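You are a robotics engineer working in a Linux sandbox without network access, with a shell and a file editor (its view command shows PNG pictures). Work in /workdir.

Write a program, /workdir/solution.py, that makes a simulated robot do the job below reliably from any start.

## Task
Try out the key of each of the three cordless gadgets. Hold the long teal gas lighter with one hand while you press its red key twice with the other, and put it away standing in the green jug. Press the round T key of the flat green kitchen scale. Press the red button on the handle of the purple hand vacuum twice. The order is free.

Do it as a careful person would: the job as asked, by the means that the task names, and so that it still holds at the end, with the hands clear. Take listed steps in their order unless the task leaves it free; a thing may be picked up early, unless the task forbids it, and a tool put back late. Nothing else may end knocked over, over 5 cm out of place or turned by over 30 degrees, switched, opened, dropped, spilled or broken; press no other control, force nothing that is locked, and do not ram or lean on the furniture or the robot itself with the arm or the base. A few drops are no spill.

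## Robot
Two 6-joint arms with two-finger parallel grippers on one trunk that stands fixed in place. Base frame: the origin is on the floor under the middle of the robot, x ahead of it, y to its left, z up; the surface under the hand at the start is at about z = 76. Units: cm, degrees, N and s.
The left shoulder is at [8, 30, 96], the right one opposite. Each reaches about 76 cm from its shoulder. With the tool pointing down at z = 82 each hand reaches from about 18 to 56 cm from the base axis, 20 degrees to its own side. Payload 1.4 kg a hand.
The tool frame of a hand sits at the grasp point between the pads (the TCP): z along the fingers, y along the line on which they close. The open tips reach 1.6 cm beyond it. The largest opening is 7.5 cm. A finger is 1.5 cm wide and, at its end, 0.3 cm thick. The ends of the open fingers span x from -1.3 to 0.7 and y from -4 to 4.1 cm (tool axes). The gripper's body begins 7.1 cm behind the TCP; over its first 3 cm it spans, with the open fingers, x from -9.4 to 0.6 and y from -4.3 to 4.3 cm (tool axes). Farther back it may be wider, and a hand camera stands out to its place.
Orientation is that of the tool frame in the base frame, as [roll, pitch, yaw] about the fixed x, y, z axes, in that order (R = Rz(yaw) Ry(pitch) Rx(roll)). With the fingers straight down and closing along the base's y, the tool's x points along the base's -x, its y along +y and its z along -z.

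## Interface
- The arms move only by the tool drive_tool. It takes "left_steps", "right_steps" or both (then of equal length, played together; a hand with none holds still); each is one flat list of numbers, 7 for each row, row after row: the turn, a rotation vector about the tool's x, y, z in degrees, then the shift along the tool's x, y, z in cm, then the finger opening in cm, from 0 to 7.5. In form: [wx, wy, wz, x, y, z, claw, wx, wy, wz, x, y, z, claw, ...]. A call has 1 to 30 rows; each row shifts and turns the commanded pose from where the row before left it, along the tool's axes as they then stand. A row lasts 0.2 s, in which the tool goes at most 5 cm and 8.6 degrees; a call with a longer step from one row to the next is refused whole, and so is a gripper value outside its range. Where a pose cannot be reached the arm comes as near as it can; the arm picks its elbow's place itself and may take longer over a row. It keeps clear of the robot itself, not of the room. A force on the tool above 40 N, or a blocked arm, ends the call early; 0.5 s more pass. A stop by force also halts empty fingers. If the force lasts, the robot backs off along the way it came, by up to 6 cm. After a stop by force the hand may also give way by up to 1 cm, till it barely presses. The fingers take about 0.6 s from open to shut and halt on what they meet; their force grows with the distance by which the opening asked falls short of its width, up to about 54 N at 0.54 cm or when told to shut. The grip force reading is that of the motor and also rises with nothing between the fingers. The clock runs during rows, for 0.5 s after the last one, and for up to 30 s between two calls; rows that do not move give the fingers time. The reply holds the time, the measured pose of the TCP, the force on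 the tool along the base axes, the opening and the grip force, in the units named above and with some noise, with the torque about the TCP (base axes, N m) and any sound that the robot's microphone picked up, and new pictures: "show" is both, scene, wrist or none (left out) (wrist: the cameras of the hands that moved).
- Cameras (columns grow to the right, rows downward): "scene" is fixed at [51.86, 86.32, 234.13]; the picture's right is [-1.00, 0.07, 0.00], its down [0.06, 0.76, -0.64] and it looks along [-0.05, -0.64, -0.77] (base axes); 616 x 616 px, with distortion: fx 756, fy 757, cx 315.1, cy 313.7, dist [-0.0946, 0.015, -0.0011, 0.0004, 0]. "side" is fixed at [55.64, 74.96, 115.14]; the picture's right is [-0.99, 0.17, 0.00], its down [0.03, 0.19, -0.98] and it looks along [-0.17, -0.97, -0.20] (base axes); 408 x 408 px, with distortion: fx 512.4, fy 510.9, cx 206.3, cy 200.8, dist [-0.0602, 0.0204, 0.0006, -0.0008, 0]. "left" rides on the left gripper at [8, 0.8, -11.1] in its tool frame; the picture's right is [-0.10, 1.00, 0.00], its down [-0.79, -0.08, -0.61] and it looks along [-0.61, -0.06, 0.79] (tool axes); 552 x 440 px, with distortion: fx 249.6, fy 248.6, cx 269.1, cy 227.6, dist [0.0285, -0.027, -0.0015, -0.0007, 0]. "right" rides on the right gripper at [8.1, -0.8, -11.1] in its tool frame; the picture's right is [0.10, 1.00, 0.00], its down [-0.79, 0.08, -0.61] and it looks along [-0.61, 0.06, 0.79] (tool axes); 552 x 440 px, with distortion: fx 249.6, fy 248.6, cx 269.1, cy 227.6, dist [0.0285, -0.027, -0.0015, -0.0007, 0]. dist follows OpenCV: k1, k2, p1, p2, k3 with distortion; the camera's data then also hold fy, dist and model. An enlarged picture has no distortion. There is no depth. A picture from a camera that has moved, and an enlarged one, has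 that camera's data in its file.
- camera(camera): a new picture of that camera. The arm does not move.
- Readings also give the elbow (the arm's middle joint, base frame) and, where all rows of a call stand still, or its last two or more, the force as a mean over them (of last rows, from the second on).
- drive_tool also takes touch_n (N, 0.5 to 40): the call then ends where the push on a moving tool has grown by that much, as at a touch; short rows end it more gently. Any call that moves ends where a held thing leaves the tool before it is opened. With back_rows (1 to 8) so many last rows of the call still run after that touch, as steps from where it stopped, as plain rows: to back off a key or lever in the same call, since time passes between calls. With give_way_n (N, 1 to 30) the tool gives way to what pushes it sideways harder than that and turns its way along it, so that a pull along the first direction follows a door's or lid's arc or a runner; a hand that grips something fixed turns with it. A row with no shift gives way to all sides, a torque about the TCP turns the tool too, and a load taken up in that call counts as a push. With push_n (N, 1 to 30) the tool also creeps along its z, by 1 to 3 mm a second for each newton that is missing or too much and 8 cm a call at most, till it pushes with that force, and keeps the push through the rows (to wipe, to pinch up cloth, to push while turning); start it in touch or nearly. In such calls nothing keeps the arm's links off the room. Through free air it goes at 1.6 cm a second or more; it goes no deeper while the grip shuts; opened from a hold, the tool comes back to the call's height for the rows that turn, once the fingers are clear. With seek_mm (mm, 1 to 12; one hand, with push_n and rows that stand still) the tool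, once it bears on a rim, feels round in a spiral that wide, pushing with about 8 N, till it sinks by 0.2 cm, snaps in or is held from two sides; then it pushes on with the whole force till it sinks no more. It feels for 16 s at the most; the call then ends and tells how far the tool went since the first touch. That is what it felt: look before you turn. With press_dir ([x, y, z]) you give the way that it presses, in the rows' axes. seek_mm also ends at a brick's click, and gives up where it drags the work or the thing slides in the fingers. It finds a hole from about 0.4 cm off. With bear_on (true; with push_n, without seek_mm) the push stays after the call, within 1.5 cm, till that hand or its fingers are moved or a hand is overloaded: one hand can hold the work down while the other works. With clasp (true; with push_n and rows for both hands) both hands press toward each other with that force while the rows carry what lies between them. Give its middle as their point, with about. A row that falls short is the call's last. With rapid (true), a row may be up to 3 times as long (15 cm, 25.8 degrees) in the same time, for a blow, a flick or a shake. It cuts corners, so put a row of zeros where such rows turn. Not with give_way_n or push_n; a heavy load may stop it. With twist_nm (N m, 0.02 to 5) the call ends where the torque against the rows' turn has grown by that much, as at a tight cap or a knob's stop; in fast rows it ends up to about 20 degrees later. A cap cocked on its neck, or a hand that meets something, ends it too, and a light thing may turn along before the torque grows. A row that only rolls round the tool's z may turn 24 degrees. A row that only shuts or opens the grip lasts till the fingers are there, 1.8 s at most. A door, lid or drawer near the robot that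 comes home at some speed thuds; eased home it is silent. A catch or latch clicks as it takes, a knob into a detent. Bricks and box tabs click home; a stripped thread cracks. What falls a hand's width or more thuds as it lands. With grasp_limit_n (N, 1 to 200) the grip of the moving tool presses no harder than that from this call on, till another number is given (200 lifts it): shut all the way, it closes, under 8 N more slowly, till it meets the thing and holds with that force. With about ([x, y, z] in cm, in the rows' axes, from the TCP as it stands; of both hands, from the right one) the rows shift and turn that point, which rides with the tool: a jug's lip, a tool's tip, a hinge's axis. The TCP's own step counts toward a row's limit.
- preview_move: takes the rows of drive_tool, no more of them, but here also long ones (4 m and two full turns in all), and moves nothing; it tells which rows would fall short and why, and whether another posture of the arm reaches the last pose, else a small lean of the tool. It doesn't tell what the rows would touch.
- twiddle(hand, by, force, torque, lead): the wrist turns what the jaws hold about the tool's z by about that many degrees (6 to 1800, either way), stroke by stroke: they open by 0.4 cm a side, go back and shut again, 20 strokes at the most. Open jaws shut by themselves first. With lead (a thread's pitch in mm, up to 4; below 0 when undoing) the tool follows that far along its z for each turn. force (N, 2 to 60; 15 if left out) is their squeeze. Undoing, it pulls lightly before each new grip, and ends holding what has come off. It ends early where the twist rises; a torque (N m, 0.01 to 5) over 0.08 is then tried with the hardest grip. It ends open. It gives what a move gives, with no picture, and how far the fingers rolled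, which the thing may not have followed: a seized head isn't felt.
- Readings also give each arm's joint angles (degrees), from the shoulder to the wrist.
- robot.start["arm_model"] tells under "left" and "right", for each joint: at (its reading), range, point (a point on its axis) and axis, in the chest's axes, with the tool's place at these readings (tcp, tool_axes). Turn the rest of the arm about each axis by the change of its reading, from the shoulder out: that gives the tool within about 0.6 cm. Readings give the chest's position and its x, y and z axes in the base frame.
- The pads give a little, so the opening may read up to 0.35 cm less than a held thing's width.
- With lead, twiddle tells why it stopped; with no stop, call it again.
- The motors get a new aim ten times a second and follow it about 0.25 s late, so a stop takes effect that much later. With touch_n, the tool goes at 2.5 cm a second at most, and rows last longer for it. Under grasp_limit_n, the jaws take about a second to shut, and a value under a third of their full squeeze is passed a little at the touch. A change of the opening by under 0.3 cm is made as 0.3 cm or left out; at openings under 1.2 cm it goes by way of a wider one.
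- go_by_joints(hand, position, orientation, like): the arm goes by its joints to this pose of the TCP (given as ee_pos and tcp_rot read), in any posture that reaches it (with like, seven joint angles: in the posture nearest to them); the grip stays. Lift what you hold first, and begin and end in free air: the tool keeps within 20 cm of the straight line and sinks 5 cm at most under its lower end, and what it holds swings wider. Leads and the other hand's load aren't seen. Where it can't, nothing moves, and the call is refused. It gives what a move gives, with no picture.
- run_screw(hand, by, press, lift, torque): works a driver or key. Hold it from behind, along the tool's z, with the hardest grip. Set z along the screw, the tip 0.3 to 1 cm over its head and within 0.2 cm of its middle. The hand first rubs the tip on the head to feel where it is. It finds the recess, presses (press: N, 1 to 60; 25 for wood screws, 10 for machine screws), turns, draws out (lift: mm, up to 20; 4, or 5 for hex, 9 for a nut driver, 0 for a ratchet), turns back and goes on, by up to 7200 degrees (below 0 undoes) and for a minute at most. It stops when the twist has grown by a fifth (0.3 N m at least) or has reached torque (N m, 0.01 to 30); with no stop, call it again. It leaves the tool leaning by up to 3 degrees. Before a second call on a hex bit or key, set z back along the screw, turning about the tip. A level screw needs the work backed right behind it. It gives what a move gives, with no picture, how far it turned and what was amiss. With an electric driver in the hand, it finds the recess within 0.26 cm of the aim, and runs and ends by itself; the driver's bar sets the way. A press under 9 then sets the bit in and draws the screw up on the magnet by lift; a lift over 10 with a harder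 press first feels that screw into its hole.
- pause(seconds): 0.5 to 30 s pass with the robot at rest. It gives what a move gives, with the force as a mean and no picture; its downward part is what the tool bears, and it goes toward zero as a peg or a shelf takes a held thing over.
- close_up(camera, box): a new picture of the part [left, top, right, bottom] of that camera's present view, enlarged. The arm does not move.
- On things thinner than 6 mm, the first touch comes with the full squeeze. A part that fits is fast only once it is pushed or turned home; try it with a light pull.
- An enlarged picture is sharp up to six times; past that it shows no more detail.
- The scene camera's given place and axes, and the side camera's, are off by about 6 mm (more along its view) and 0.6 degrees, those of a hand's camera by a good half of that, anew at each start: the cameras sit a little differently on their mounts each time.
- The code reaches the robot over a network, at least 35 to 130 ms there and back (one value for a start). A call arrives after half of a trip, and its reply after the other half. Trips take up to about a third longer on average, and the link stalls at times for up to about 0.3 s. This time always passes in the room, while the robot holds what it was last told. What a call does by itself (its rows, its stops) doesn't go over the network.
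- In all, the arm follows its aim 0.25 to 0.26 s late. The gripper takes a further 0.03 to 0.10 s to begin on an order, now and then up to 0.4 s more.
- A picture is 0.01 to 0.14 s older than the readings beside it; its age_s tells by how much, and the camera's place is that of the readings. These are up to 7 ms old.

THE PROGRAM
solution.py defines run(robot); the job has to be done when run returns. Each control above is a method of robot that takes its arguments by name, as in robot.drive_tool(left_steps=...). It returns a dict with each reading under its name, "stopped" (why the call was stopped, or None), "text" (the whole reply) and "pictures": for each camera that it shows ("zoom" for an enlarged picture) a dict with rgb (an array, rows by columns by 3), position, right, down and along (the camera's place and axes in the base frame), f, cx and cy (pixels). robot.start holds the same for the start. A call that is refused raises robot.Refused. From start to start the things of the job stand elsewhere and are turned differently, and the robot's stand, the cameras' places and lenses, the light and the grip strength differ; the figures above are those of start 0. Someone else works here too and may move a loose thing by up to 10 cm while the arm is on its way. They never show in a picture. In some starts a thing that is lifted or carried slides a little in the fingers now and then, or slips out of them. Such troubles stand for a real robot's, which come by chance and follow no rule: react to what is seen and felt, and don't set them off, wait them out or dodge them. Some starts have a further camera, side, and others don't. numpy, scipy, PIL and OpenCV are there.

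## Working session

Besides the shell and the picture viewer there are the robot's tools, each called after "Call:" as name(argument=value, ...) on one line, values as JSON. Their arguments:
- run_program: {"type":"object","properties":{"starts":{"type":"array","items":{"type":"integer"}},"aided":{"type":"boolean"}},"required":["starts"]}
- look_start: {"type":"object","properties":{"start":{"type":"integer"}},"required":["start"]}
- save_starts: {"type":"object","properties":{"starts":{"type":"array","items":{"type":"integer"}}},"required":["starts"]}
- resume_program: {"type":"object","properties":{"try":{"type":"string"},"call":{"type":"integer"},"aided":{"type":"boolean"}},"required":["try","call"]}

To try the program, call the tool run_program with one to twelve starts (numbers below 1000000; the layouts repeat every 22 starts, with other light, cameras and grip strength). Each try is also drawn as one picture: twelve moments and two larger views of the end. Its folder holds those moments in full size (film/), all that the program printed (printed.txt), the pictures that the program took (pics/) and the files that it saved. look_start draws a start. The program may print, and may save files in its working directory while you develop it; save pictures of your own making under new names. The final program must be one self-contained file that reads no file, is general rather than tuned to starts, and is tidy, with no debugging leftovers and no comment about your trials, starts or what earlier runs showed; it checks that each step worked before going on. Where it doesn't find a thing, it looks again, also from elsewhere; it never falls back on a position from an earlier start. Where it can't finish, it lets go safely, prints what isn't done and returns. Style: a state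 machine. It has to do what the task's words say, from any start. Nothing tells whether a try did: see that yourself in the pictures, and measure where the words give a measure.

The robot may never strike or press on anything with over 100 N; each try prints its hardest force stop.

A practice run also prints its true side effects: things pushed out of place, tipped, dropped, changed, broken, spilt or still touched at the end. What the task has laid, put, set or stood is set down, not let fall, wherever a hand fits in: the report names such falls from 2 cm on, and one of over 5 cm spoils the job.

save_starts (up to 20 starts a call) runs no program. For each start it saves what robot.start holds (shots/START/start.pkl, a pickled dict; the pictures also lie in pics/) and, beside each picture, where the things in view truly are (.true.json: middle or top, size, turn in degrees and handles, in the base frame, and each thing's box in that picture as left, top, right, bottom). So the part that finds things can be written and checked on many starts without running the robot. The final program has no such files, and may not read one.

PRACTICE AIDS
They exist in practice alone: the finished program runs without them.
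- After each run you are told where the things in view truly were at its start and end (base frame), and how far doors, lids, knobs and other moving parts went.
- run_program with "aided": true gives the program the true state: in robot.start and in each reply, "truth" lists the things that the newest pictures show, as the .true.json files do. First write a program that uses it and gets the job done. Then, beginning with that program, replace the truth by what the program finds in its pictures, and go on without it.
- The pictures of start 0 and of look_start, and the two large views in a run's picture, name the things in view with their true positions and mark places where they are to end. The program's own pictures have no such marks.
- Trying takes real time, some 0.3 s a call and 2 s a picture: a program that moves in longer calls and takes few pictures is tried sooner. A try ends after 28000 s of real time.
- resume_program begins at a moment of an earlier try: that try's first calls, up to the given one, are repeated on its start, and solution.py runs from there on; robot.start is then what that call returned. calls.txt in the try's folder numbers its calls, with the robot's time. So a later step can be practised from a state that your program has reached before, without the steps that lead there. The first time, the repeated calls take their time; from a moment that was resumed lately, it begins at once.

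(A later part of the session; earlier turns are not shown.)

```bash
cd /workdir/dev; cat src/a_geom.py src/b_arm.py
```

```text
"""Try the keys of a hand vacuum, a kitchen scale and a gas lighter, and stand the lighter in a jug.

Lengths are in cm, angles in degrees and forces in N, all in the base frame unless said otherwise.
"""
import itertools
from collections import Counter, namedtuple
from contextlib import contextmanager

import cv2
import numpy as np
from scipy.spatial.transform import Rotation

UP = np.array([0.0, 0.0, 1.0])
HANDS = ("left", "right")


class Setback(Exception):
    """A step did not work out; the state machine decides how to go on."""


# ---------------------------------------------------------------- geometry

def unit(v):
    v = np.asarray(v, float)
    return v / np.linalg.norm(v, axis=-1, keepdims=True)


def length(v):
    return np.linalg.norm(v, axis=-1)


def rot(vector):
    return Rotation.from_rotvec(np.asarray(vector, float), degrees=True).as_matrix()


def rotvec(matrix):
    return Rotation.from_matrix(matrix).as_rotvec(degrees=True)


def heading(angle):
    return np.array([np.cos(np.radians(angle)), np.sin(np.radians(angle)), 0.0])


def bearing(v):
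    return np.degrees(np.arctan2(v[1], v[0]))


def frame(z, x):
    """The axes whose z is given and whose x lies nearest to the given x."""
    z = unit(z)
    x = unit(x - np.dot(x, z) * z)
    return np.column_stack([x, np.cross(z, x), z])


def leaning(toward, tilt, roll=0.0):
    """Tool axes with the fingers tilted from straight down toward a bearing, then rolled."""
    return rot([0, 0, toward]) @ rot([0, 180 - tilt, 0]) @ rot([0, 0, roll])


def in_sight(eye, points, middles, radii):
    """Which of the points can be seen from the eye past the balls."""
    lines, middles = points - eye, middles - eye
    nearest = unit(lines) @ middles.T
    along = np.clip(nearest, 0, length(lines)[:, None] - 0.5)
    return ((middles ** 2).sum(1) - 2 * along * nearest + along ** 2 > radii ** 2).all(1)


class Pose(namedtuple("Pose", "p R")):
    """A place and its axes."""

    def at(self, local):
        return self.p + np.asarray(local, float) @ self.R.T

    def local(self, points):
        return (points - self.p) @ self.R

    def __matmul__(self, other):
        return Pose(self.at(other.p), self.R @ other.R)

    def inverse(self):
        return Pose(-self.p @ self.R, self.R.T)

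    def shifted(self, by):
        return Pose(self.p + by, self.R)

    def nudged(self, step):
        """Shifted by step[:3] and turned by step[3:], both along its own axes."""
        return self @ Pose(np.asarray(step[:3], float), rot(step[3:]))


# ---------------------------------------------------------------- arms

JOINTS = [0, 1, 3, 4, 5, 6]                          # the readings that belong to real joints
SHOULDER = np.eye(6)[1]                              # a degree of the joint that lowers the whole arm
RAISE = np.array([0, -20, -5, 15, 0, 0])             # takes a hand up from where it starts
STIFFNESS = np.array([2.44, 2.44, 2.44, 0.305, 0.305, 0.305])   # N cm per square degree
FRICTION = np.array([0.3, 0.6, 0.5, 0.4, 0.4, 0.35])     # how far the joints trail their command
PLAY = np.array([0.15, 0, 0, 0, 0.12, 0])                # backlash of the joints that bear no weight
SAG = np.array([0.3, 0.15, 0.47])                        # how far upper arm, forearm and hand bend when level
STRAIGHTEST = 31.0                                       # with a straighter elbow the force readings run wild
FINGERTIP = np.array([0.0, 0.0, 1.55])                   # middle of the shut fingers' end, tool axes
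# Balls (x, y, z, radius) that cover the hand, in tool axes; a finger's y counts from its pad.
FINGER_BALLS = np.array([[0, 0.15, 1.0, 0.6], [-0.7, 0.4, -0.5, 1.2], [-0.6, 0.7, -2.6, 1.3],
                         [-3, 0.8, -2.5, 1.3], [-5.5, 0.8, -4.2, 1.3], [-8, 0.8, -4.8, 1.3]])
HAND_BALLS = np.array([[x, y, -6.8, 2.3] for x in (-1.6, -4.4, -7.2) for y in (-3, 0, 3)]
                      + [[-4.4, 0, z, 3.3] for z in (-10, -13.5, -17)]
                      + [[x, 0, -12.6, 1.2] for x in (1, 3.2, 5.4)] + [[-8, 0, -10, 1.9], [8.6, 0, -12.3, 2.4]])
NO_LOAD = np.zeros((0, 4))


class Arm:
    """Kinematics of one arm, with the calibration that turns its readings into true poses."""

    def __init__(self, start, hand):
        model = start["arm_model"][hand]
        chest = Pose(np.array(start["chest position"]), np.array(start["chest axes"]).T)
        self.hand = hand
        self.side = 1 if hand == "left" else -1
        self.home = np.array(model["at"])[JOINTS]
        self.low, self.high = np.array(model["range"])[JOINTS].T
        self.low[2] = STRAIGHTEST
        self.points = chest.at(model["point"])[JOINTS]
        self.axes = unit(np.array(model["axis"])[JOINTS] @ chest.R.T)
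        self.skews = np.cross(np.eye(3), self.axes[:, None])
        self.tool = chest @ Pose(np.array(model["tcp"]), rot(rotvec(np.array(model["tool_axes"]).T)))
        self.shoulder = self.points[1]
        self.parked = np.r_[0, self.home[1:4], 90, 0] + RAISE
        self.offset, self.shift, self.mount = np.zeros(6), np.zeros(3), np.zeros(6)
        self.q = self.read_q = self.aim = self.home      # posture, as read, as commanded
        self.gap = self.asked_gap = min(7.5, start[hand + "_finger_gap"])
        self.load = NO_LOAD                              # balls that cover what the hand holds
        self.trail = []                                  # postures passed since it last travelled in free air

    def note(self, reply):
        if self.hand + "_joint angles" in reply:
            self.read_q = np.array(reply[self.hand + "_joint angles"])[JOINTS]
            self.q = np.clip(self.q, self.read_q - PLAY, self.read_q + PLAY)
            self.gap = reply[self.hand + "_finger_gap"]

    def chain(self, q, true=True):
        """Tool place and axes, joint places and joint axes for one posture or a stack of them."""
        angles = np.radians(q + true * self.offset - self.home)
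        angles[..., 1:4] += true * np.radians(SAG) * np.sin(np.radians(np.cumsum(q[..., 1:4], -1)))
        angles = angles[..., None, None]
        turns = np.eye(3) + np.sin(angles) * self.skews + (1 - np.cos(angles)) * (self.skews @ self.skews)
        R, t = np.broadcast_to(np.eye(3), turns.shape[:-3] + (3, 3)), true * self.shift
        places, axes = [], []
        for j, point in enumerate(self.points):
            places.append(R @ point + t)
            axes.append(R @ self.axes[j])
            R = R @ turns[..., j, :, :]
            t = places[-1] - R @ point
        return R @ self.tool.p + t, R @ self.tool.R, np.stack(places, -2), np.stack(axes, -2)

    def pose(self, q=None, true=True):
        return Pose(*self.chain(self.q if q is None else q, true)[:2])

    def solve(self, goal, seed=None, true=True, margin=4.0):
        """The posture that puts the tool at goal, clear of the joint limits, or None."""
        if seed is None:
            toward = bearing(goal.p - self.shoulder)
            roll = (leaning(toward, 30).T @ goal.R)[:, 0]
            seed = [-self.side * toward, 30, 80, 50, 90, -self.side * bearing(roll)]
        q = np.clip(seed, self.low + margin, self.high - margin)
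        for _ in range(30):
            p, R, places, axes = self.chain(q, true)
            error = np.r_[goal.p - p, 20 * cv2.Rodrigues(goal.R @ R.T)[0].ravel()]
            if length(error) < 0.01:
                return q
            J = np.vstack([np.cross(axes, p - places).T, 20 * axes.T])
            step = np.degrees(np.linalg.solve(J.T @ J + 0.3 * np.eye(6), J.T @ error))
            q = np.clip(q + step * min(1, 25 / np.abs(step).max()), self.low + margin, self.high - margin)
        return None

    def aim_for(self, q):
        """The command that brings the arm to a near posture: each joint past it by as much as it will trail."""
        way, lead = q - self.q, np.clip(self.aim - self.q, -3 * FRICTION, 3 * FRICTION)
        least = FRICTION * np.clip(way / 0.6, -1, 1)
        too_little = (np.abs(way) > 0.12) & ((least - lead) * way > 0)
        return q + np.where(too_little, least, lead)

    def rows(self, way, count, rest):
        """Rows for drive_tool that ease through the postures of way and then stand still."""
        shares = (1 - np.cos(np.linspace(0, np.pi, count + 1))) / 2
        qs = np.array([np.interp(shares, np.linspace(0, 1, len(way)), joint) for joint in way.T]).T
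        p, R = self.chain(qs, False)[:2]
        back = np.swapaxes(R[:-1], 1, 2)
        steps = np.c_[rotvec(back @ R[1:]), np.einsum("nij,nj->ni", back, np.diff(p, axis=0))]
        steps = np.diff(steps.cumsum(0).round(2), axis=0, prepend=0)       # the robot keeps two decimals
        return np.c_[np.vstack([steps, np.zeros((rest, 6))]), np.full(count + rest, self.asked_gap)]

    def levers(self, point, q=None):
        """For each joint, how a point of the hand moves when the joint turns by a degree."""
        _, _, places, axes = self.chain(self.q if q is None else q)
        return np.radians(np.cross(axes, point - places))

    def turn_for(self, point, shift):
        """The turn of shoulder and wrist that shifts a point of the hand. The elbow would make it bob."""
        turn, used = np.zeros(6), [1, 3, 4]
        turn[used] = np.linalg.solve(self.levers(point)[used].T, shift)
        return turn

    def windup(self, point, force):
        """How far the joints have to be commanded past their place to exert force at point."""
        return self.levers(point) @ force / STIFFNESS

    def give(self, q, key):
        """How far the command has to lead the hand for each newton that it puts on a key."""
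        levers = self.levers(key.p, q)
        return length(levers @ key.R[:, 2] / STIFFNESS @ levers)

    def balls(self, q, loaded=True):
        """Middles and radii of balls that cover the forearm, the hand and its load."""
        p, R, places, axes = self.chain(q)
        finger = FINGER_BALLS + [0, self.asked_gap / 2, 0, 0]
        hand = np.vstack([finger, finger * [1, -1, 1, 1], HAND_BALLS] + [self.load] * loaded)
        elbow, wrist, crossing = (places[..., j, None, :] for j in (2, 3, 4))
        motor = axes[..., 4, None, :] * self.side
        crossing = crossing + ((wrist - crossing) * motor).sum(-1, keepdims=True) * motor
        forearm = wrist + np.linspace(0, 1, 6)[:, None] * (elbow - wrist)
        middles = [p[..., None, :] + hand[:, :3] @ np.swapaxes(R, -1, -2), forearm,
                   crossing + 5 * motor, crossing + 7 * motor, (crossing + wrist) / 2 + 2 * motor]
        return np.concatenate(middles, -2), np.r_[hand[:, 3], [4.0] * 6, [3.6] * 3]


@contextmanager
def supposing(arm, **state):
    """Plan for a while as if the arm had another posture or load."""
    real = {name: getattr(arm, name) for name in state}
    vars(arm).update(state)
    try:
        yield
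    finally:
        vars(arm).update(real)
```

```bash
cd /workdir/dev; cat src/c_view.py src/d_things.py
```

```text
# ---------------------------------------------------------------- pictures and calibration

class View:
    """One picture of a hand camera."""

    def __init__(self, picture, arm, arms):
        self.rgb, self.patches = picture["rgb"], {}
        self.arm, self.q, self.postures = arm, arm.q, {a: a.q for a in arms}
        axes = np.array([picture["right"], picture["down"], picture["along"]]).T
        self.mount = arm.pose(arm.read_q, False).inverse() @ Pose(np.array(picture["position"]), rot(rotvec(axes)))
        self.f = picture["f"]
        self.lens = np.array([[self.f, 0, picture["cx"]], [0, picture.get("fy", self.f), picture["cy"]], [0, 0, 1]])
        self.dist = np.array(picture.get("dist", np.zeros(5)), float)
        self.size = np.array(self.rgb.shape[1::-1])
        self.place()

    def place(self):
        """Work out where the camera and the arms truly were, by the present calibration."""
        self.camera = self.arm.pose(self.q) @ self.mount.nudged(self.arm.mount)
        middles, radii = (np.concatenate(part) for part in zip(*[a.balls(q, False) for a, q in self.postures.items()]))
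        ahead = self.camera.local(middles)[:, 2] > radii + 2
        self.in_the_way = middles[ahead], radii[ahead]

    def sees(self, points):
        """Which of the points lie in the picture with no part of the arms before them."""
        pixels = self.pixels(points)
        inside = ((pixels > 3) & (pixels < self.size - 4)).all(1) & (self.camera.local(points)[:, 2] > 3)
        return inside & in_sight(self.camera.p, points, *self.in_the_way)

    def pixels(self, points):
        local = self.camera.local(points)
        x, y = np.moveaxis(local[..., :2] / np.maximum(local[..., 2:], 1e-3), -1, 0)
        k1, k2, p1, p2, k3 = self.dist
        rr = np.minimum(x * x + y * y, 2.2)
        gain = 1 + rr * (k1 + rr * (k2 + rr * k3)) + 2 * (p1 * y + p2 * x)
        return np.stack([x * gain + p2 * rr, y * gain + p1 * rr], -1) * np.diag(self.lens)[:2] + self.lens[:2, 2]

    def rays(self, pixels):
        """Unit directions of the pixels in the camera's own axes."""
        flat = cv2.undistortPoints(np.array(pixels, float).reshape(-1, 1, 2), self.lens, self.dist)[:, 0]
        return unit(np.c_[flat, np.ones(len(flat))])

    def on_level(self, pixels, z):
        """Where the pixels' rays meet the level z."""
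        rays = self.rays(pixels) @ self.camera.R.T
        return self.camera.p + rays * (z - self.camera.p[2]) / np.minimum(rays[:, 2:], -1e-3)


GRIPPER_IN_PICTURE = np.array([[0.07, 1], [0.07, 0.68], [0.35, 0.39], [0.41, 0.39], [0.4, 0.67], [0.56, 0.67],
                               [0.55, 0.39], [0.62, 0.39], [0.9, 0.68], [0.9, 1]])
# A finger's end as its camera sees it, from the apex round; y counts from the pad.
FINGER_OUTLINE = np.array([[0.55, 0.2, 1.55], [0.55, 0.32, 1.55], [0.7, 0.55, -0.83], [0.7, 0.99, -2.28],
                           [-1.45, 0, 0.3], [-0.3, 0.04, 1.55], [0.55, 0.08, 1.55]])
# Usual values and likely spread of an arm's errors: joint offsets, camera shift, camera turn, base shift.
ARM_USUAL = np.r_[0, 0.5, -0.15, [0] * 12]
ARM_SPREAD = np.r_[0.4, 0.35, 0.35, 3.0, 3.0, 3.0, 0.25, 0.25, 0.7, [0.35] * 3, [0.1] * 3]
VIEW_SPREAD = np.r_[[0.05] * 3, [0.08] * 3]


def texture(view, level):
    """Spots of texture as (rays, descriptors): those of the picture, and those of its plan view of the level."""
    sift = cv2.SIFT_create(1200, contrastThreshold=0.012)
    grey = cv2.cvtColor(view.rgb, cv2.COLOR_RGB2GRAY)
    room = cv2.fillPoly(np.full_like(grey, 255), [np.int32(GRIPPER_IN_PICTURE * view.size)], 0)
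    grid = np.stack(np.meshgrid(np.arange(0, 45, 1 / 7), np.arange(-40, 40, 1 / 7), [level]), -1)[:, :, 0]
    grid[..., :2] += view.camera.p[:2]
    plan = view.pixels(grid).astype(np.float32)
    flat = [cv2.remap(image, plan, None, cv2.INTER_LINEAR) for image in (grey, room)]
    found = []
    for image, mask in ((grey, room), flat):
        spots, codes = sift.detectAndCompute(image, cv2.erode(mask, np.ones((7, 7))))
        pixels = np.array([spot.pt for spot in spots], np.float32).reshape(-1, 1, 2)
        if len(spots) > 20:
            pixels = pixels if image is grey else view.pixels(grid[0, 0] + np.c_[pixels[:, 0] / 7, np.zeros(len(spots))])
        found.append((view.rays(pixels), codes) if len(spots) > 20 else None)
    return found


def ray_miss(base, a, b):
    """The angle (rad) by which two rays from the ends of base fail to meet."""
    return (base * np.cross(a, b)).sum(-1) / np.hypot(length(np.cross(base, a)), length(np.cross(base, b)))


def match_features(views, level):
    """Spots of texture that two views share: the views' indices and the two rays of each."""
    features, matcher, pairs = [texture(view, level) for view in views], cv2.BFMatcher(), []
    for (i, j), kind in itertools.product(itertools.combinations(range(len(views)), 2), (0, 1)):
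        if features[i][kind] is None or features[j][kind] is None:
            continue
        (a, codes_a), (b, codes_b), one, two = features[i][kind], features[j][kind], views[i].camera, views[j].camera
        best = [m for m, second in matcher.knnMatch(codes_a, codes_b, k=2) if m.distance < 0.75 * second.distance]
        partner = {m.trainIdx: m.queryIdx for m in sorted(best, key=lambda m: -m.distance)}
        a, b = a[list(partner.values())], b[list(partner)]
        likely = np.abs(ray_miss(two.p - one.p, a @ one.R.T, b @ two.R.T)) < 0.1
        a, b = a[likely], b[likely]
        if len(a) >= 18:
            agree = cv2.findEssentialMat(a[:, :2] / a[:, 2:], b[:, :2] / b[:, 2:], np.eye(3), cv2.RANSAC, 0.999, 0.003)[1]
            keep = np.flatnonzero(agree)
            if len(keep) >= max(15, len(a) / 2):
                keep = keep[::1 + len(keep) // 50]
                pairs.append((np.full(len(keep), i), np.full(len(keep), j), a[keep], b[keep]))
    if len(pairs) < len(views):
        raise Setback("the hand cameras see too little texture to calibrate the arms")
    return [np.concatenate(part) for part in zip(*pairs)]


def find_fingertips(views):
    """The apexes of a hand's open fingers in tool axes, and their rays in that hand's camera.

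    The fingers stand still in the pictures, so they stay dark where all backgrounds are laid over each other.
    """
    view, arm, scale = views[0], views[0].arm, 3
    brightest = np.log(np.max([v.rgb.max(2) for v in views], 0) + np.float32(10))
    apexes, pixels = [], []
    for side in (-1, 1):
        outline = (FINGER_OUTLINE + [0, arm.gap / 2, 0]) * [1, side, 1]
        corners = view.pixels(arm.pose(view.q).at(outline))
        left, top = np.int32(corners[0]) - 40
        patch = cv2.resize(brightest[top:top + 90, left:left + 80], None, fx=scale, fy=scale)
        wedge = np.zeros((50 * scale, 40 * scale), np.float32)
        cv2.fillPoly(wedge, [np.int32(16 * scale * (corners - corners[0] + 20))], 1, shift=4)
        edges = cv2.GaussianBlur(wedge, (0, 0), 2.5 * scale) - cv2.GaussianBlur(wedge, (0, 0), 0.6 * scale)
        best = cv2.minMaxLoc(cv2.matchTemplate(patch, edges - edges.mean(), cv2.TM_CCORR))[3]
        apexes.append(outline[0])
        pixels.append((np.array(best) + 0.5) / scale - 0.5 + 20 + [left, top])
    return np.array(apexes), view.rays(pixels)


def calibrate(arms, views):
    """Fit the arms' joint offsets and camera mounts; return points that lie on the worktop.

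    The views have to agree on the room's texture, the worktop has to be level, and each camera has to see
    its own fingertips where they are.
    """
    level = arms[0].tool.p[2] - 12.0
    first, second, rays_a, rays_b = match_features(views, level)
    own = {arm: [k for k, view in enumerate(views) if view.arm is arm] for arm in arms}
    tips = {arm: find_fingertips([views[k] for k in own[arm]]) for arm in arms}
    count, f = len(arms) * len(ARM_SPREAD), views[0].f

    def errors(x, level):
        """In pixels: how the rays miss each other, the level and the fingertips. Also where they meet."""
        places, axes, at_tips = np.zeros((len(views), 3)), np.zeros((len(views), 3, 3)), []
        steps = x[count:-1].reshape(-1, 6) * VIEW_SPREAD
        for arm, values in zip(arms, ARM_USUAL + x[:count].reshape(len(arms), -1) * ARM_SPREAD):
            arm.offset, arm.mount, arm.shift = values[:6], values[6:12], np.zeros(3)
            arm.shift = arm.tool.p - arm.pose(arm.home).p + values[12:]
            mine = own[arm]
            camera = views[mine[0]].mount.nudged(arm.mount)
            p, R = arm.chain(np.array([views[k].q for k in mine]))[:2]
            places[mine], axes[mine] = p + R @ camera.p + steps[mine, :3], rot(steps[mine, 3:]) @ R @ camera.R
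            at_tips.append(f * (unit(camera.local(tips[arm][0])) - tips[arm][1]).ravel())
        a, b = np.einsum("nij,nj->ni", axes[first], rays_a), np.einsum("nij,nj->ni", axes[second], rays_b)
        base, normal = places[second] - places[first], np.cross(a, b)
        reach = (np.cross(base, b) * normal).sum(1) / (normal * normal).sum(1)
        points = places[first] + reach[:, None] * a
        off_level = f * length(normal) * (points[:, 2] - level - x[-1]) / np.maximum(places[first, 2] - level, 5) / 2
        return np.r_[f * ray_miss(base, a, b), np.where(a[:, 2] < -0.3, off_level, 99), np.ravel(at_tips)], points

    x = np.zeros(count + 6 * len(views) + 1)
    for turn, tolerance in enumerate((20, 10, 5, 2.5, 1.2, 1.2, 0.8, 0.6, 0.4, 0.4, 0.4)):
        if turn == 5:
            heights = errors(x, level)[1][:, 2]
            levels = arms[0].tool.p[2] - np.arange(4, 25, 0.25)
            level = levels[(np.abs(heights - levels[:, None]) < 0.75).sum(1).argmax()]
        error = errors(x, level)[0]
        J = np.array([errors(x + step, level)[0] - error for step in 1e-3 * np.eye(len(x))]).T / 1e-3
        weight = 1 / (tolerance ** 2 + error ** 2)
        weight[len(first):2 * len(first)] *= (turn >= 5) * (np.abs(error[len(first):2 * len(first)]) < 3 * tolerance)
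        x -= np.linalg.solve((J.T * weight) @ J + np.eye(len(x)), (J.T * weight) @ error + x)
    error, points = errors(x, level)
    miss, flat = np.abs(error[:len(first)]), np.abs(points[:, 2] - level - x[-1]) < 0.25
    if np.median(miss) > 0.5 or flat.sum() < 50:
        raise Setback("the hand cameras' views do not agree")
    for view in views:
        view.place()
    return points[flat & (miss < 0.5)]


# ---------------------------------------------------------------- the things and how to find them

# Hue from and to (half degrees), saturation from and to, least brightness.
COLOURS = {"red": (-7, 8, 135, 255, 35), "teal": (76, 102, 55, 255, 22), "green": (34, 78, 45, 255, 28),
           "mint": (33, 85, 28, 100, 60), "purple": (130, 172, 45, 150, 35)}
AROUND = np.array([heading(a)[:2] for a in range(0, 360, 15)])


def ring(radius, z):
    """Points round a level circle, as balls (x, y, z, radius) of no size."""
    return np.c_[AROUND * radius, np.full(len(AROUND), z), np.zeros(len(AROUND))]


def button(radius, height):
    return np.vstack([ring(radius, 0), ring(radius, -height)])


def block(xs, ys, zs, edge):
    """The corner balls of a block with rounded edges."""
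    return np.array([[*corner, edge] for corner in itertools.product(*[(a + edge, b - edge) for a, b in (xs, ys, zs)])])


def slab(xs, ys, z, corner):
    """The edge points of a level face with rounded corners."""
    return np.vstack([ring(corner, z) + [x, y, 0, 0] for x in (xs[0] + corner, xs[1] - corner)
                      for y in (ys[0] + corner, ys[1] - corner)])


# Each thing's axes start at the middle of its key's top (the jug's: of its mouth), with z up.
# parts: the colour and the convex shape of its body and of its key. bulk: capsules (end, end, radius) round it.
# rests: the ways it can lie, as a roll about its x and the height of its origin over the worktop.
Thing = namedtuple("Thing", "name parts bulk rests")
LIGHTER = Thing("lighter",
                [("teal", block((-8.0, 3.0), (-1.2, 1.2), (-3.85, -0.9), 0.6)), ("red", button(0.82, 0.75))],
                [((-6.6, 0, -2.3), (1.5, 0, -2.3), 1.7), ((3, 0, -2.3), (15.6, 0, -2.3), 0.5)],
                [(0, 3.8), (90, 1.2), (-90, 1.2)])
VACUUM = Thing("vacuum",
               [("purple", np.vstack([ring(radius, x)[:, [2, 0, 1, 3]] + [0, 0, -9.9, 0]
                                      for radius, x in ((4.7, 1.8), (5.2, -5), (4.6, -9), (3, -10.6))])),
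                ("red", button(0.8, 0.75))],
               [((-6, 0, -9.5), (10, 0, -9.8), 5.6), ((10, 0, -10.5), (24, 0, -12), 4.4), ((-8, 0, -2), (1, 0, -2), 1.7)],
               [(0, 15.4)])
SCALE = Thing("scale", [("mint", slab((-1.8, 14.2), (-2.25, 10.25), -0.3, 2.2)), ("dark", button(0.92, 0.2))],
              [((0.5, y, -3.3), (12, y, -3.3), 3.0) for y in (0, 4, 8)],
              [(0, 1.5)])
JUG = Thing("jug",
            [("green", np.vstack([ring(4.1, 0), ring(5.0, -6), ring(5.15, -10), ring(4.8, -13), ring(4.2, -15.8),
                                  [[9.3, 0, -2.5, 0.4], [9.3, 0, -8.6, 0.4]]]))],
            [((0, 0, -16), (0, 0, -4.5), 5.4)]
            + [(4 * heading(a) - 0.4 * UP, 4 * heading(a + 45) - 0.4 * UP, 0.6) for a in range(0, 360, 45)]
            + [((4, 0, -2.4), (9.3, 0, -2.4), 0.7), ((9.3, 0, -2.4), (9.3, 0, -9), 0.7)],
            [(0, 16.0)])
THINGS = (VACUUM, SCALE, LIGHTER, JUG)
ON_WORKTOP = np.array([10, 10, 0.12, 0.3, 0.3, 60])      # how freely a fit may shift and turn a thing that lies


def colour_mask(hsv, colour):
    hue, saturation, value = np.moveaxis(hsv.astype(int), 2, 0)
    if colour == "dark":
        mint = colour_mask(hsv, "mint")
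        return value < (0.6 * np.percentile(value[mint], 70) if mint.any() else 0)
    first, last, palest, fullest, darkest = COLOURS[colour]
    return ((hue - first) % 180 <= last - first) & (saturation >= palest) & (saturation <= fullest) & (value >= darkest)


def patches(view, colour):
    """The view's patches of a colour as (area, middle, border), the largest first."""
    if colour not in view.patches:
        hsv = cv2.cvtColor(cv2.GaussianBlur(view.rgb, (0, 0), 0.6 * np.sqrt(view.f / 250)), cv2.COLOR_RGB2HSV)
        mask = colour_mask(hsv, colour).astype(np.uint8)
        if colour != "dark":
            mask = cv2.morphologyEx(mask, cv2.MORPH_OPEN, np.ones((3, 3)))
        borders, nesting = cv2.findContours(mask, cv2.RETR_CCOMP, cv2.CHAIN_APPROX_NONE)
        found = [(cv2.contourArea(b), b[:, 0].mean(0), b[:, 0]) for k, b in enumerate(borders) if nesting[0, k, 3] < 0]
        view.patches[colour] = sorted([f for f in found if f[0] >= 10], key=lambda f: -f[0])
    return view.patches[colour]


def outline(view, colour, points, slack):
    """Normals of planes through the camera that touch the colour's patch within slack of the points."""
    if view.camera.local(points)[:, 2].min() < 3:
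        return None
    hull = cv2.convexHull(view.pixels(points).astype(np.float32))
    scale = view.f / length(points.mean(0) - view.camera.p)
    reach = slack * scale
    most = 1.5 * cv2.contourArea(hull) + reach * cv2.arcLength(hull, True)
    near = [p for p in patches(view, colour) if p[0] < most and cv2.pointPolygonTest(hull, tuple(p[1]), True) > -reach]
    if not near:
        return None
    near = [p for p in near if p[0] > min(0.06 * near[0][0], 0.4 * scale ** 2)][:1 if colour in ("red", "dark") else 5]
    rays = view.rays(cv2.convexHull(np.vstack([p[2] for p in near])))
    extent = (rays[:, :2] / rays[:, 2:] @ AROUND.T).max(0) + 0.5 / view.f
    return unit(np.c_[AROUND, -extent]) @ view.camera.R.T


def fit(thing, views, guess, spread, slacks=(3.0, 1.2, 0.5), axes=np.eye(3)):
    """Move a thing's shapes from a guess till they touch its outlines in the views.

    spread tells how freely it may shift along and turn about the axes.
    Returns the pose, and for each part how many tangents agree with it and how many ought to.
    """
    pose, freedom = guess, np.kron(np.eye(2), axes) / spread
    for slack in slacks:
        outlines = [(k, view, balls, outline(view, colour, pose.at(balls[:, :3]), slack + balls[:, 3].max()))
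                    for k, (colour, balls) in enumerate(thing.parts) for view in views]
        for tolerance in slack * np.array([0.5, 0.3, 0.2, 0.15]):
            curvature = freedom @ freedom.T
            slope = curvature @ np.r_[pose.p - guess.p, rotvec(pose.R @ guess.R.T)]
            agree = np.zeros((len(thing.parts), 2))
            for k, view, balls, normals in outlines:
                points = pose.at(balls[:, :3])
                if normals is None:
                    agree[k, 1] += len(AROUND) * view.sees(points).all()
                    continue
                beyond = normals @ (points - view.camera.p).T + balls[:, 3]
                touching = balls[beyond.argmax(1)]
                points, error = pose.at(touching[:, :3]) + normals * touching[:, 3:], beyond.max(1)
                shown, blur = view.sees(points), 0.8 * length(points - view.camera.p) / view.f
                if thing is JUG:                 # the far side of its rim shows no green
                    shown &= (touching[:, 2] < 0) | (touching[:, :2] @ unit(pose.local(view.camera.p)[:2]) > -0.5)
                J = np.c_[normals, np.radians(np.cross(points - pose.p, normals))]
                weight = shown / (tolerance ** 2 + blur ** 2 + error ** 2)
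                curvature, slope = curvature + (J.T * weight) @ J, slope + (J.T * weight) @ error
                agree[k] += (shown & (np.abs(error) < 0.2 + 0.03 * np.ptp(balls[:, 1]) + 1.5 * blur)).sum(), shown.sum()
            step = -np.linalg.solve(curvature, slope)
            pose = Pose(pose.p + step[:3], rot(step[3:]) @ pose.R)
    return pose, agree


def convincing(agree, part=0):
    """Whether one part's outline bears a fit out, and the other's does not speak against it."""
    return agree[part, 0] >= 10 and agree[:, 0].sum() >= 0.55 * agree[:, 1].sum()


def merit(agree):
    """A score by which fits to the same views can be compared."""
    return (1.5 * agree[:, 0] - 0.5 * agree[:, 1]).sum()


def flawless(agree):
    return (agree[:, 0] >= 0.9 * agree[:, 1]).all()


def search(thing, views, counter):
    """The convincing fits, as (merit, pose), of a thing that rests on the worktop anywhere in the views."""
    colour, body = thing.parts[0]
    middle, spots, tried, fits = body[:, :3].mean(0), [], [], []
    for view in views:
        for area, centre, _ in patches(view, colour)[:3]:
            spot = view.on_level(centre, counter + thing.rests[0][1] + middle[2])[0]
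            size = area * (length(spot - view.camera.p) / view.f) ** 2
            if size > 0.1 * np.sort(np.ptp(body[:, :3], axis=0))[1:].prod() and length(spot[:2]) < 100:
                spots.append((area, spot, view))
    for _, spot, view in sorted(spots, key=lambda s: -s[0]):
        if any(length(spot - other) < 3 for other in tried) or len(tried) == 4:
            continue
        tried.append(spot)
        some = [view] + [v for v in views if v is not view and v.sees(spot[None])[0]][-4:]
        for (roll, height), yaw in itertools.product(thing.rests, range(0, 360, 45)):
            R = rot([0, 0, yaw]) @ rot([roll, 0, 0])
            pose, agree = fit(thing, some, Pose(np.r_[(spot - R @ middle)[:2], counter + height], R), ON_WORKTOP)
            if convincing(agree):
                fits.append((merit(agree), pose))
    return fits


def handle_in_jug(view, jug):
    """Whether the view shows the lighter's teal handle just over the jug's mouth."""
    spot = jug.at([0, 0, 4])
    scale = view.f / length(spot - view.camera.p)
    return any(area > 5 * scale ** 2 and length(middle - view.pixels(spot)) < 7 * scale
               for area, middle, _ in patches(view, "teal"))
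```

```bash
cd /workdir/dev; cat src/e_rig.py
```

```text
# ---------------------------------------------------------------- moving and looking

CAMERA = np.array([8.0, 0.0, -11.1])                     # a hand's camera, tool axes
CLEAR_SIGHT = unit([-0.25, 0.0, 1.0])                    # the middle of what it sees beyond the fingers


class Rig:
    """The robot's two arms: their motion, readings, sounds and pictures."""

    def __init__(self, robot):
        self.robot = robot
        self.left, self.right = self.arms = [Arm(robot.start, hand) for hand in HANDS]
        self.clicks = 0
        self.counter = -np.inf           # height of the worktop
        self.obstacles = {}              # name: capsules (end, end, radius)

    def other(self, arm):
        return self.right if arm is self.left else self.left

    def note(self, reply):
        for arm in self.arms:
            arm.note(reply)
        self.clicks += (reply.get("heard") or "").count("click")
        return reply

    def drive(self, aims, pace=1.0, rest=1):
        """Command the arms along straight lines in joint space. aims maps an arm to one posture or several."""
        ways = {arm: np.vstack([arm.aim, aims[arm]]) for arm in aims}
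        swing = max(np.abs(np.diff(way, axis=0)).max() * (len(way) - 1) for way in ways.values())
        for count in itertools.count(1 + int(swing / (8 * pace))):
            rows = {arm: arm.rows(way, count, rest) for arm, way in ways.items()}
            if all(length(r[:, :3]).max() <= 8.4 * pace and length(r[:, 3:6]).max() <= 4.5 * pace
                   for r in rows.values()):
                break
        for first in range(0, count + rest, 30):
            self.play({arm: r[first:first + 30] for arm, r in rows.items()})
        for arm, way in ways.items():
            arm.aim = way[-1]

    def stroke(self, ways, ends, count):
        """Go out along the ways, then back to the ends in so many rows, all in a single call."""
        self.play({arm: np.vstack([arm.rows(np.vstack([arm.aim, way]), 16, 1),
                                   arm.rows(np.vstack([way[-1], ends[arm]]), count, 0)]) for arm, way in ways.items()})
        for arm in ways:
            arm.aim = ends[arm]

    def play(self, rows):
        reply = self.note(self.robot.drive_tool(**{arm.hand + "_steps": rows[arm].ravel().tolist() for arm in rows}))
        if reply["stopped"] or "out of reach" in reply["text"]:
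            for arm in rows:
                arm.aim = arm.read_q
            raise Setback("a move ended early: %s" % (reply["stopped"] or "out of reach"))

    def set_gap(self, arm, gap):
        if abs(gap - arm.asked_gap) + abs(gap - arm.gap) > 0.2:
            arm.asked_gap = gap
            self.drive({arm: arm.aim}, rest=3)

    def clearance(self, arm, q, ignore=(), margin=1.2):
        """The least room that the arm has to the worktop, the things on it and the other arm."""
        middles, radii = arm.balls(q)
        room = middles[..., 2] - self.counter - 0.2
        for name, capsules in self.obstacles.items():
            for a, b, radius in capsules if name not in ignore else ():
                share = np.clip((middles - a) @ (b - a) / ((b - a) @ (b - a)), 0, 1)
                room = np.minimum(room, length(middles - a - share[..., None] * (b - a)) - radius - margin)
        if "arm" not in ignore:
            others, their_radii = self.other(arm).balls(self.other(arm).q)
            room = np.minimum(room, (length(middles[..., None, :] - others) - their_radii).min(-1) - 1.0)
        return (room - radii).min(-1)

    def route(self, arm, goal):
        """Postures that lead to goal, raising the arm at the shoulder on the way where that is needed.

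        Where the start or the goal is close to something, the way may be as close, but only near them.
        """
        ends = np.array([arm.q, goal])
        places, spare = arm.chain(ends)[0], self.clearance(arm, ends) - 0.3
        for lifts in sorted(itertools.product((0, 6, 12, 20, 30), repeat=2), key=sum):
            way = [arm.q, arm.q - lifts[0] * SHOULDER, goal - lifts[1] * SHOULDER, goal]
            qs = np.vstack([np.linspace(a, b, 3 + int(np.abs(b - a).max() / 3)) for a, b in zip(way, way[1:])])
            least = (spare + 0.1 * length(arm.chain(qs)[0][:, None] - places)).min(1)
            if (self.clearance(arm, qs) >= np.minimum(least, 1.0)).all():
                return [q for q, lift in zip(way[1:], (*lifts, 1)) if lift]
        return None

    def travel(self, arm, goal, pace=1.0):
        way = self.route(arm, goal)
        if way is None:
            raise Setback("no free way for the %s arm" % arm.hand)
        arm.trail = []
        for q in way[:-1]:
            self.drive({arm: q}, pace, rest=0)
        self.drive({arm: goal + FRICTION * np.clip(goal - arm.q, -1, 1)}, pace)

    def step(self, arm, q, pace=0.3):
        """One short move to a posture."""
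        self.drive({arm: arm.aim_for(q)}, pace, rest=2)

    def steer(self, arm, goal):
        """One short move to a pose."""
        q = arm.solve(goal, arm.q, margin=1.0)
        if q is None:
            raise Setback("the %s arm cannot reach a pose" % arm.hand)
        arm.trail.append(arm.q)
        self.step(arm, q)

    def retreat(self, arm):
        """Go back the way the arm came till it is clear of everything."""
        while arm.trail and self.clearance(arm, arm.q) < 0.5:
            self.step(arm, arm.trail.pop())

    def settle(self, arm, goal, tolerance=0.2):
        for _ in range(4):
            if length(arm.pose().p - goal.p) > tolerance:
                self.steer(arm, goal)

    def free_posture(self, arm, goal, room=0.0, seed=None, **leeway):
        """A posture for the pose that leaves so much room, or None."""
        q = arm.solve(goal, seed)
        return q if q is not None and self.clearance(arm, q, **leeway) >= room else None

    def vantage(self, arm, points, skip=0):
        """A posture from which the arm's camera has the points in plain sight, or None."""
        target, other = points.mean(0), self.other(arm)
        toward, found = bearing(target - arm.shoulder), []
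        for distance, tilt, turn, roll in itertools.product(
                range(24, 80, 6), (25, 40, 55, 70), (0, 30, -30), (0, 80 * arm.side, -80 * arm.side)):
            R = leaning(toward + turn, tilt, roll)
            eye = target - distance * R @ CLEAR_SIGHT
            goal, rays = Pose(eye - R @ CAMERA, R), unit((points - eye) @ R)
            if goal.p[2] < self.counter + 20 or (np.abs(rays - CLEAR_SIGHT)[:, :2] > [0.28, 0.6]).any():
                continue
            if any(length(eye - e) < 12 for e in found) or not in_sight(eye, points, *other.balls(other.q, False)).all():
                continue
            q = self.free_posture(arm, goal, 2.0)
            if q is not None and q[2] > 48 and self.route(arm, q):
                found.append(eye)
                if len(found) > skip:
                    return q
        return None

    def look(self, arm):
        self.note(self.robot.pause(seconds=0.5))         # the soft joints swing out
        reply = self.note(self.robot.camera(camera=arm.hand))
        return View(reply["pictures"][arm.hand], arm, self.arms)

    def zoom(self, view, points, margin):
        """An enlarged picture of the points, or the view itself if they fill too much of it."""
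        pixels = view.pixels(np.atleast_2d(points))
        low, high = pixels.min(0) - margin, pixels.max(0) + margin
        half = view.size / 2 * max(((high - low) / view.size).max(), 0.2)
        if half[0] > 0.4 * view.size[0]:
            return view
        middle = np.clip((low + high) / 2, half, view.size - half)
        reply = self.robot.close_up(camera=view.arm.hand, box=[int(v) for v in np.r_[middle - half, middle + half]])
        return View(self.note(reply)["pictures"]["zoom"], view.arm, self.arms)
```

```bash
cd /workdir/dev; sed -n 1,330p src/f_job.py
```

```text
# ---------------------------------------------------------------- the job

# Postures from which the hands look over the worktop.
SURVEY = {"left": np.array([[14, 14, 79, 77, 89, -6], [27, 19, 54, 82, 85, -12], [35, 17, 76, 63, 94, -66],
                            [23, 27, 69, 63, 65, -27], [34, 22, 73, 63, 107, 11], [33, 43, 41, 76, 91, 3]], float),
          "right": np.array([[0, 16, 76, 78, 90, 0], [-19, 16, 64, 79, 91, 3], [-11, 10, 82, 63, 86, 70],
                             [-6, 24, 71, 71, 61, -32], [3, 23, 68, 75, 115, 50], [11, 17, 74, 68, 90, -49]], float)}
# Ways to take the lighter. lean: of the fingers toward its nozzle; slant: of the fingers away from the robot;
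# side: 1 with the camera over the nozzle, else -1; back: the distance behind its key; play: of the open fingers.
Grip = namedtuple("Grip", "lean slant side back play", defaults=[2.2])
WORKING_GRIPS = [Grip(lean, slant, 1, 2.5) for slant in (0, 5, 10) for lean in (30, 25, 20)]
SHIFTING_GRIPS = [Grip(lean, slant, side, back) for slant in (0, 10, 20, 30) for back in (2.5, -1.5, 5.0)
                  for lean in (10, 0, -10, -20, -30, 20, 30) for side in (1, -1)]
NOZZLE_GRIPS = [Grip(lean, slant, side, back) for slant in (0, 10, 20) for back in (-6.5, -8.5)
                for lean in (0, -15, -30, -40) for side in (-1, 1)]
NARROW_GRIPS = [grip._replace(slant=grip.slant + 10, play=1.3) for grip in SHIFTING_GRIPS]
SHUT = 0.4                                               # a smaller opening means that nothing is held
NOZZLE_TIP = np.array([16.0, 0.0, -2.3])                 # in the lighter's axes
LIGHTER_BALLS = np.array([[x, 0, -2.3, 1.7] for x in (-6.5, -4, -1, 1.5)]
                         + [[x, 0, -2.3, 0.6] for x in (5, 8, 11, 13.5, 15.5)])
IN_HAND = np.array([0.6, 0.2, 0.6, 2, 8, 2])             # how freely a fit may shift and turn it, tool axes
JUG_DEPTH = 15.2                                         # from the jug's mouth to just over its bottom
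FIRMER, FIRMEST = 4, 26                                  # a key that does not click is pressed harder, up to a limit
LONGEST_LEAD = 8.0                                       # a call may leave the command so far beyond the hand
HOVER = 3.5                                              # from where a hand takes its last look at a key


def nth(options, n):
    """The n-th of the options, going round if there are fewer; None if there are none."""
    some = list(itertools.islice(options, n + 1))
    return some[n % len(some)] if some else None


def body_points(thing, pose):
    return pose.at(np.vstack([balls[:, :3] for _, balls in thing.parts]))


def finger_edge(key, R):
    """The point of the shut fingers' end that meets a key first, in tool axes."""
    return FINGERTIP + np.tanh(-5 * key.R[:, 2] @ R) * [0.4, 0.25, 0]


def fingertip_on(key, R, height):
    """The tool pose with axes R whose shut fingers are over the key's middle.

    The first 1.5 cm of the height go straight up from the key, the rest back along the fingers.
    """
    return Pose(key.at([0, 0, min(height, 1.5)]) - R @ (finger_edge(key, R) + [0, 0, max(height - 1.5, 0)]), R)


def rolled(lighter, angle):
    """The lighter's pose after a roll about its long axis."""
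    R = lighter.R @ rot([angle, 0, 0])
    return Pose(lighter.at(NOZZLE_TIP) - R @ NOZZLE_TIP, R)


def between_pads(held, square):
    """The lighter's pose in tool axes once the pads have centred it and, if square, turned two faces square."""
    face = max(held.R.T[1:], key=lambda axis: abs(axis[1])) if square else unit(np.cross(held.R[:, 0], UP))
    R = rot(np.degrees(np.cross(face, [0, np.sign(face[1]), 0]))) @ held.R
    middle = np.array([held.local(np.zeros(3))[0], 0, -2.3])
    return Pose(held.at(middle) * [1, 0, 1] - R @ middle, R)


def grip_width(lighter, grip):
    """How wide the lying lighter is where a grip takes it."""
    return 1.0 if grip in NOZZLE_GRIPS else 2.4 if lighter.R[2, 2] > 0.7 else 3.0


class Job:
    """The state machine. Each state is a method that returns the next state."""

    def __init__(self, robot):
        self.rig = Rig(robot)
        self.holder, self.presser = self.rig.right, self.rig.left
        self.worktop = None                              # points seen on the worktop
        self.poses = {}                                  # where the things lie, by name
        self.presses = {"vacuum": 2, "scale": 1, "lighter": 2}
        self.forces = {"vacuum": 7, "scale": 7, "lighter": 13}
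        self.held = None                                 # the lighter's pose in the holder's tool axes
        self.hold_seen = False                           # whether the last look bore that pose out
        self.stowed = False
        self.tries = Counter()                           # how often each state was entered
        self.variant = 0                                 # which of its possible plans the present state takes

    def run(self):
        state, failures = self.survey, Counter()
        while state:
            self.tries[state] += 1
            self.variant = max(failures[state] - 1, 0)   # a plan that failed twice running is changed
            try:
                following = state()
                failures[state] = 0
            except (Setback, self.rig.robot.Refused) as trouble:
                print("%s: %s" % (state.__name__, trouble))
                failures[state] += 1
                following = self.recover if self.tries[self.recover] < 25 else self.finish
            state = following if failures[self.finish] < 3 else None
        for name, count in self.presses.items():
            if count > 0:
                print("Not done: the %s's key still needs %d press(es)." % (name, count))
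        if not self.stowed:
            print("Not done: the lighter is not standing in the jug.")

    # ---- states

    def survey(self):
        """Look over the worktop with both hands, calibrate the arms and find the things."""
        rig, views = self.rig, []
        if self.tries[self.survey] == 1:
            rig.drive({arm: arm.home + RAISE for arm in rig.arms})
        for postures in zip(*[SURVEY[arm.hand] for arm in rig.arms]):
            rig.drive(dict(zip(rig.arms, postures)))
            views += [rig.look(arm) for arm in rig.arms]
        self.worktop = calibrate(rig.arms, views)
        rig.counter = np.median(self.worktop[:, 2])
        for thing in THINGS:
            self.spot(thing, views)
        return self.choose

    def choose(self):
        """Go on with the first step that is still due and has not been tried too often."""
        if self.worktop is None:
            return self.survey if self.tries[self.survey] < 3 else None
        holding = self.held is not None
        steps = [(self.seek, 2, len(self.poses) < len(THINGS)),
                 (self.try_vacuum, 9, self.presses["vacuum"] > 0 and not holding),
                 (self.try_scale, 7, self.presses["scale"] > 0 and not holding),
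                 (self.pick_up, 10, not self.stowed and not holding),
                 (self.shift, 8, holding and not self.hold_seen),
                 (self.try_lighter, 14, self.presses["lighter"] > 0 and holding),
                 (self.stow, 6, holding)]
        return next((state for state, most, due in steps if due and self.tries[state] < most), self.finish)

    def seek(self):
        """Look again for what the survey did not show."""
        for thing in THINGS:
            if thing.name not in self.poses:
                self.locate(thing)
        return self.choose

    def try_vacuum(self):
        self.try_key(VACUUM)
        if self.presses["vacuum"] == -1:
            print("The vacuum's key bounced and clicked once too often, so it gets switched off again.")
            self.presses["vacuum"] = 1
        return self.choose

    def try_scale(self):
        self.try_key(SCALE)
        return self.choose

    def pick_up(self):
        """Take the lighter off the worktop."""
        rig, arm = self.rig, self.holder
        self.park(self.presser)
        rig.set_gap(arm, 7.5)
        self.locate(JUG)
        self.locate(LIGHTER)
        grip, q = self.plan_taking()
        width = grip_width(self.poses["lighter"], grip)
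        rig.set_gap(arm, width + grip.play)
        rig.travel(arm, q)
        rig.steer(arm, self.grip_pose(self.poses["lighter"], grip, 4.0))
        lighter = self.confirm(LIGHTER, rig.look(arm))
        for height in (2.5, 1.2, 0.3):
            rig.steer(arm, self.grip_pose(lighter, grip, height))
        rig.settle(arm, self.grip_pose(lighter, grip, 0))
        rig.set_gap(arm, width + 1.0)
        rig.set_gap(arm, 0.0)
        if not width - 0.6 < arm.gap < width + 1.0:
            raise Setback("the fingers did not close on the lighter")
        self.hold(between_pads(arm.pose().inverse() @ lighter, square=grip not in NOZZLE_GRIPS))
        for height in (2.0, 4.0):
            rig.steer(arm, self.grip_pose(lighter, grip, height))
        self.check_hold()
        return self.choose if grip in WORKING_GRIPS else self.shift

    def shift(self):
        """Lay the lighter where it can be taken with a grip that leaves its key free, or at least a handier one."""
        self.lay_down([WORKING_GRIPS[:1], WORKING_GRIPS[2::3], SHIFTING_GRIPS[:4], []])
        return self.choose

    def try_lighter(self):
        """Hold the lighter out low over the worktop and press its key once with the other hand."""
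        rig, holder, presser = self.rig, self.holder, self.presser
        rig.set_gap(presser, 0.0)
        plan = nth(self.meetings(), self.variant)
        if plan is None:
            return self.shift
        shown, poke, q = plan
        if shown is not holder.q:
            self.park(presser)
            rig.travel(holder, shown, 0.5)
            self.check_hold()
        rig.travel(presser, q)
        before = self.carried()
        rig.steer(presser, fingertip_on(before, before.R @ poke, HOVER))
        view = rig.look(presser)
        self.check_hold(view)
        if length(self.carried().p - before.p) > 1.2:
            raise Setback("the lighter has slid in the fingers")
        aim, R = self.sight_key(view), self.carried().R @ poke
        self.press(LIGHTER, presser, R, lambda: self.carried().shifted(aim), holder)
        return self.choose

    def stow(self):
        """Lower the lighter into the jug, nozzle first, while the other hand's camera watches."""
        rig, holder, watcher = self.rig, self.holder, self.presser
        self.park(watcher)
        plan, entry = self.plan_stowing()
        rig.travel(holder, entry, 0.5)
        q = rig.vantage(watcher, self.poses["jug"].at([[0, 0, -8], [0, 0, 0], [0, 0, 20]]))
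        if q is None:
            raise Setback("no place from which to watch the jug")
        rig.travel(watcher, q)
        for depths in ((-3,), (-1, 2, 5, 8, 10.5), (12.5, 14.3, JUG_DEPTH)):
            self.watch_stowing()
            for depth in depths:
                rig.steer(holder, self.stowing_pose(plan, depth))
        tool = holder.pose()
        self.hold(None)
        for gap in (holder.gap + 0.6, holder.gap + 1.6, holder.gap + 2.8, 7.5):
            rig.set_gap(holder, gap)
        for back in (4, 8):
            rig.steer(holder, tool.nudged([0, 0, -back, 0, 0, 0]))
        return self.verify

    def verify(self):
        """See whether the lighter's handle stands out of the jug."""
        rig, jug = self.rig, self.poses["jug"]
        rig.obstacles["lighter"] = [(jug.at([0, 0, 2]), jug.at([0, 0, 5]), 5.5)]
        for arm in rig.arms:
            view = self.look_at(arm, jug.at([[0, 0, -4], [0, 0, 10]]))
            if view is not None and handle_in_jug(view, jug):
                self.stowed = True
                return self.choose
        del rig.obstacles["lighter"]
        print("verify: the lighter is not in the jug")
        return self.choose

    def recover(self):
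        """Let go of what is not held properly, bring the hands clear and see whether the lighter fell."""
        rig, holder = self.rig, self.holder
        rig.note(rig.robot.pause(seconds=1.0))
        fallen = self.carried() if self.held is not None and holder.gap < SHUT else None
        if fallen is not None:
            self.hold(None)
        if self.held is None and holder.asked_gap < SHUT < holder.gap:
            rig.set_gap(holder, min(holder.gap + 2.0, 7.5))
        for arm in rig.arms:
            rig.retreat(arm)
        if fallen is None:
            return self.choose
        self.poses["lighter"] = Pose(np.r_[fallen.p[:2], rig.counter + 3.8], rot(UP * bearing(fallen.R[:, 0])))
        return self.verify if length((fallen.at(NOZZLE_TIP) - self.poses["jug"].p)[:2]) < 8 else self.choose

    def finish(self):
        """Lay the lighter down if it is still held, and take the hands away."""
        if self.held is not None:
            self.lay_down([[]])
        for arm in self.rig.arms:
            self.park(arm)

    # ---- knowing where things are

    def remember(self, thing, pose):
        self.poses[thing.name] = pose
        self.rig.obstacles[thing.name] = [(pose.at(a), pose.at(b), radius) for a, b, radius in thing.bulk]

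    def resting(self, thing):
        """The thing's known pose, at the height that it has when it lies on the worktop."""
        p, R = self.poses[thing.name]
        return Pose(np.r_[p[:2], self.rig.counter + thing.rests[0 if R[2, 2] > 0.7 else -1][1]], R)

    def find(self, thing, views):
        """The pose of a lying thing in the views, near its known place or else anywhere, or None.

        What can lie in several ways may have rolled over, so a middling fit has to stand up to the other ways.
        """
        fits = []
        if thing.name in self.poses:
            known = self.resting(thing)
            pose, agree = fit(thing, views, known, ON_WORKTOP * [1, 1, 1, 1, 1, 0.1])
            if convincing(agree) or convincing(agree, -1) and length(pose.p - known.p) < 0.6:
                if len(thing.rests) == 1 or flawless(agree):
                    return pose
                fits.append((merit(agree) + 4, pose))
        fits += search(thing, views, self.rig.counter)
        return max(fits, key=lambda found: found[0], default=(0, None))[1]

    def spot(self, thing, views):
        """Note where the views show a thing; tell whether they do."""
        pose = self.find(thing, views)
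        if pose is not None:
            self.remember(thing, pose)
        return pose is not None

    def confirm(self, thing, view):
        """The pose of a thing as a last look shows it, if that is where the hand expects it."""
        expected = body_points(thing, self.poses[thing.name])
        if not self.spot(thing, [view]):
            self.rig.retreat(view.arm)
            self.locate(thing)
            raise Setback("the %s was out of sight" % thing.name)
        if length(body_points(thing, self.poses[thing.name]) - expected).mean() > 1.5:
            raise Setback("the %s is not where it was" % thing.name)
        return self.poses[thing.name]

    def look_at(self, arm, points, skip=0):
        """A view of the points by the arm's camera, or None."""
        q = self.rig.vantage(arm, points, skip)
        if q is None:
            return None
        self.rig.travel(arm, q)
        return self.rig.look(arm)

    def locate(self, thing):
        """Look at a thing afresh: where it was, from several sides if need be, then all over the worktop."""
        rig, last = self.rig, self.poses.get(thing.name)
        near, far = rig.arms if thing is SCALE else rig.arms[::-1]
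        for arm, skip in ((near, 0), (near, 1), (far, 0)) if last else ():
            view = self.look_at(arm, body_points(thing, last), skip)
            found = view is not None and self.spot(thing, [view])
            if arm is far:
                self.park(arm)
            if found:
                return
        for arm in (near, far):
            views = []
```

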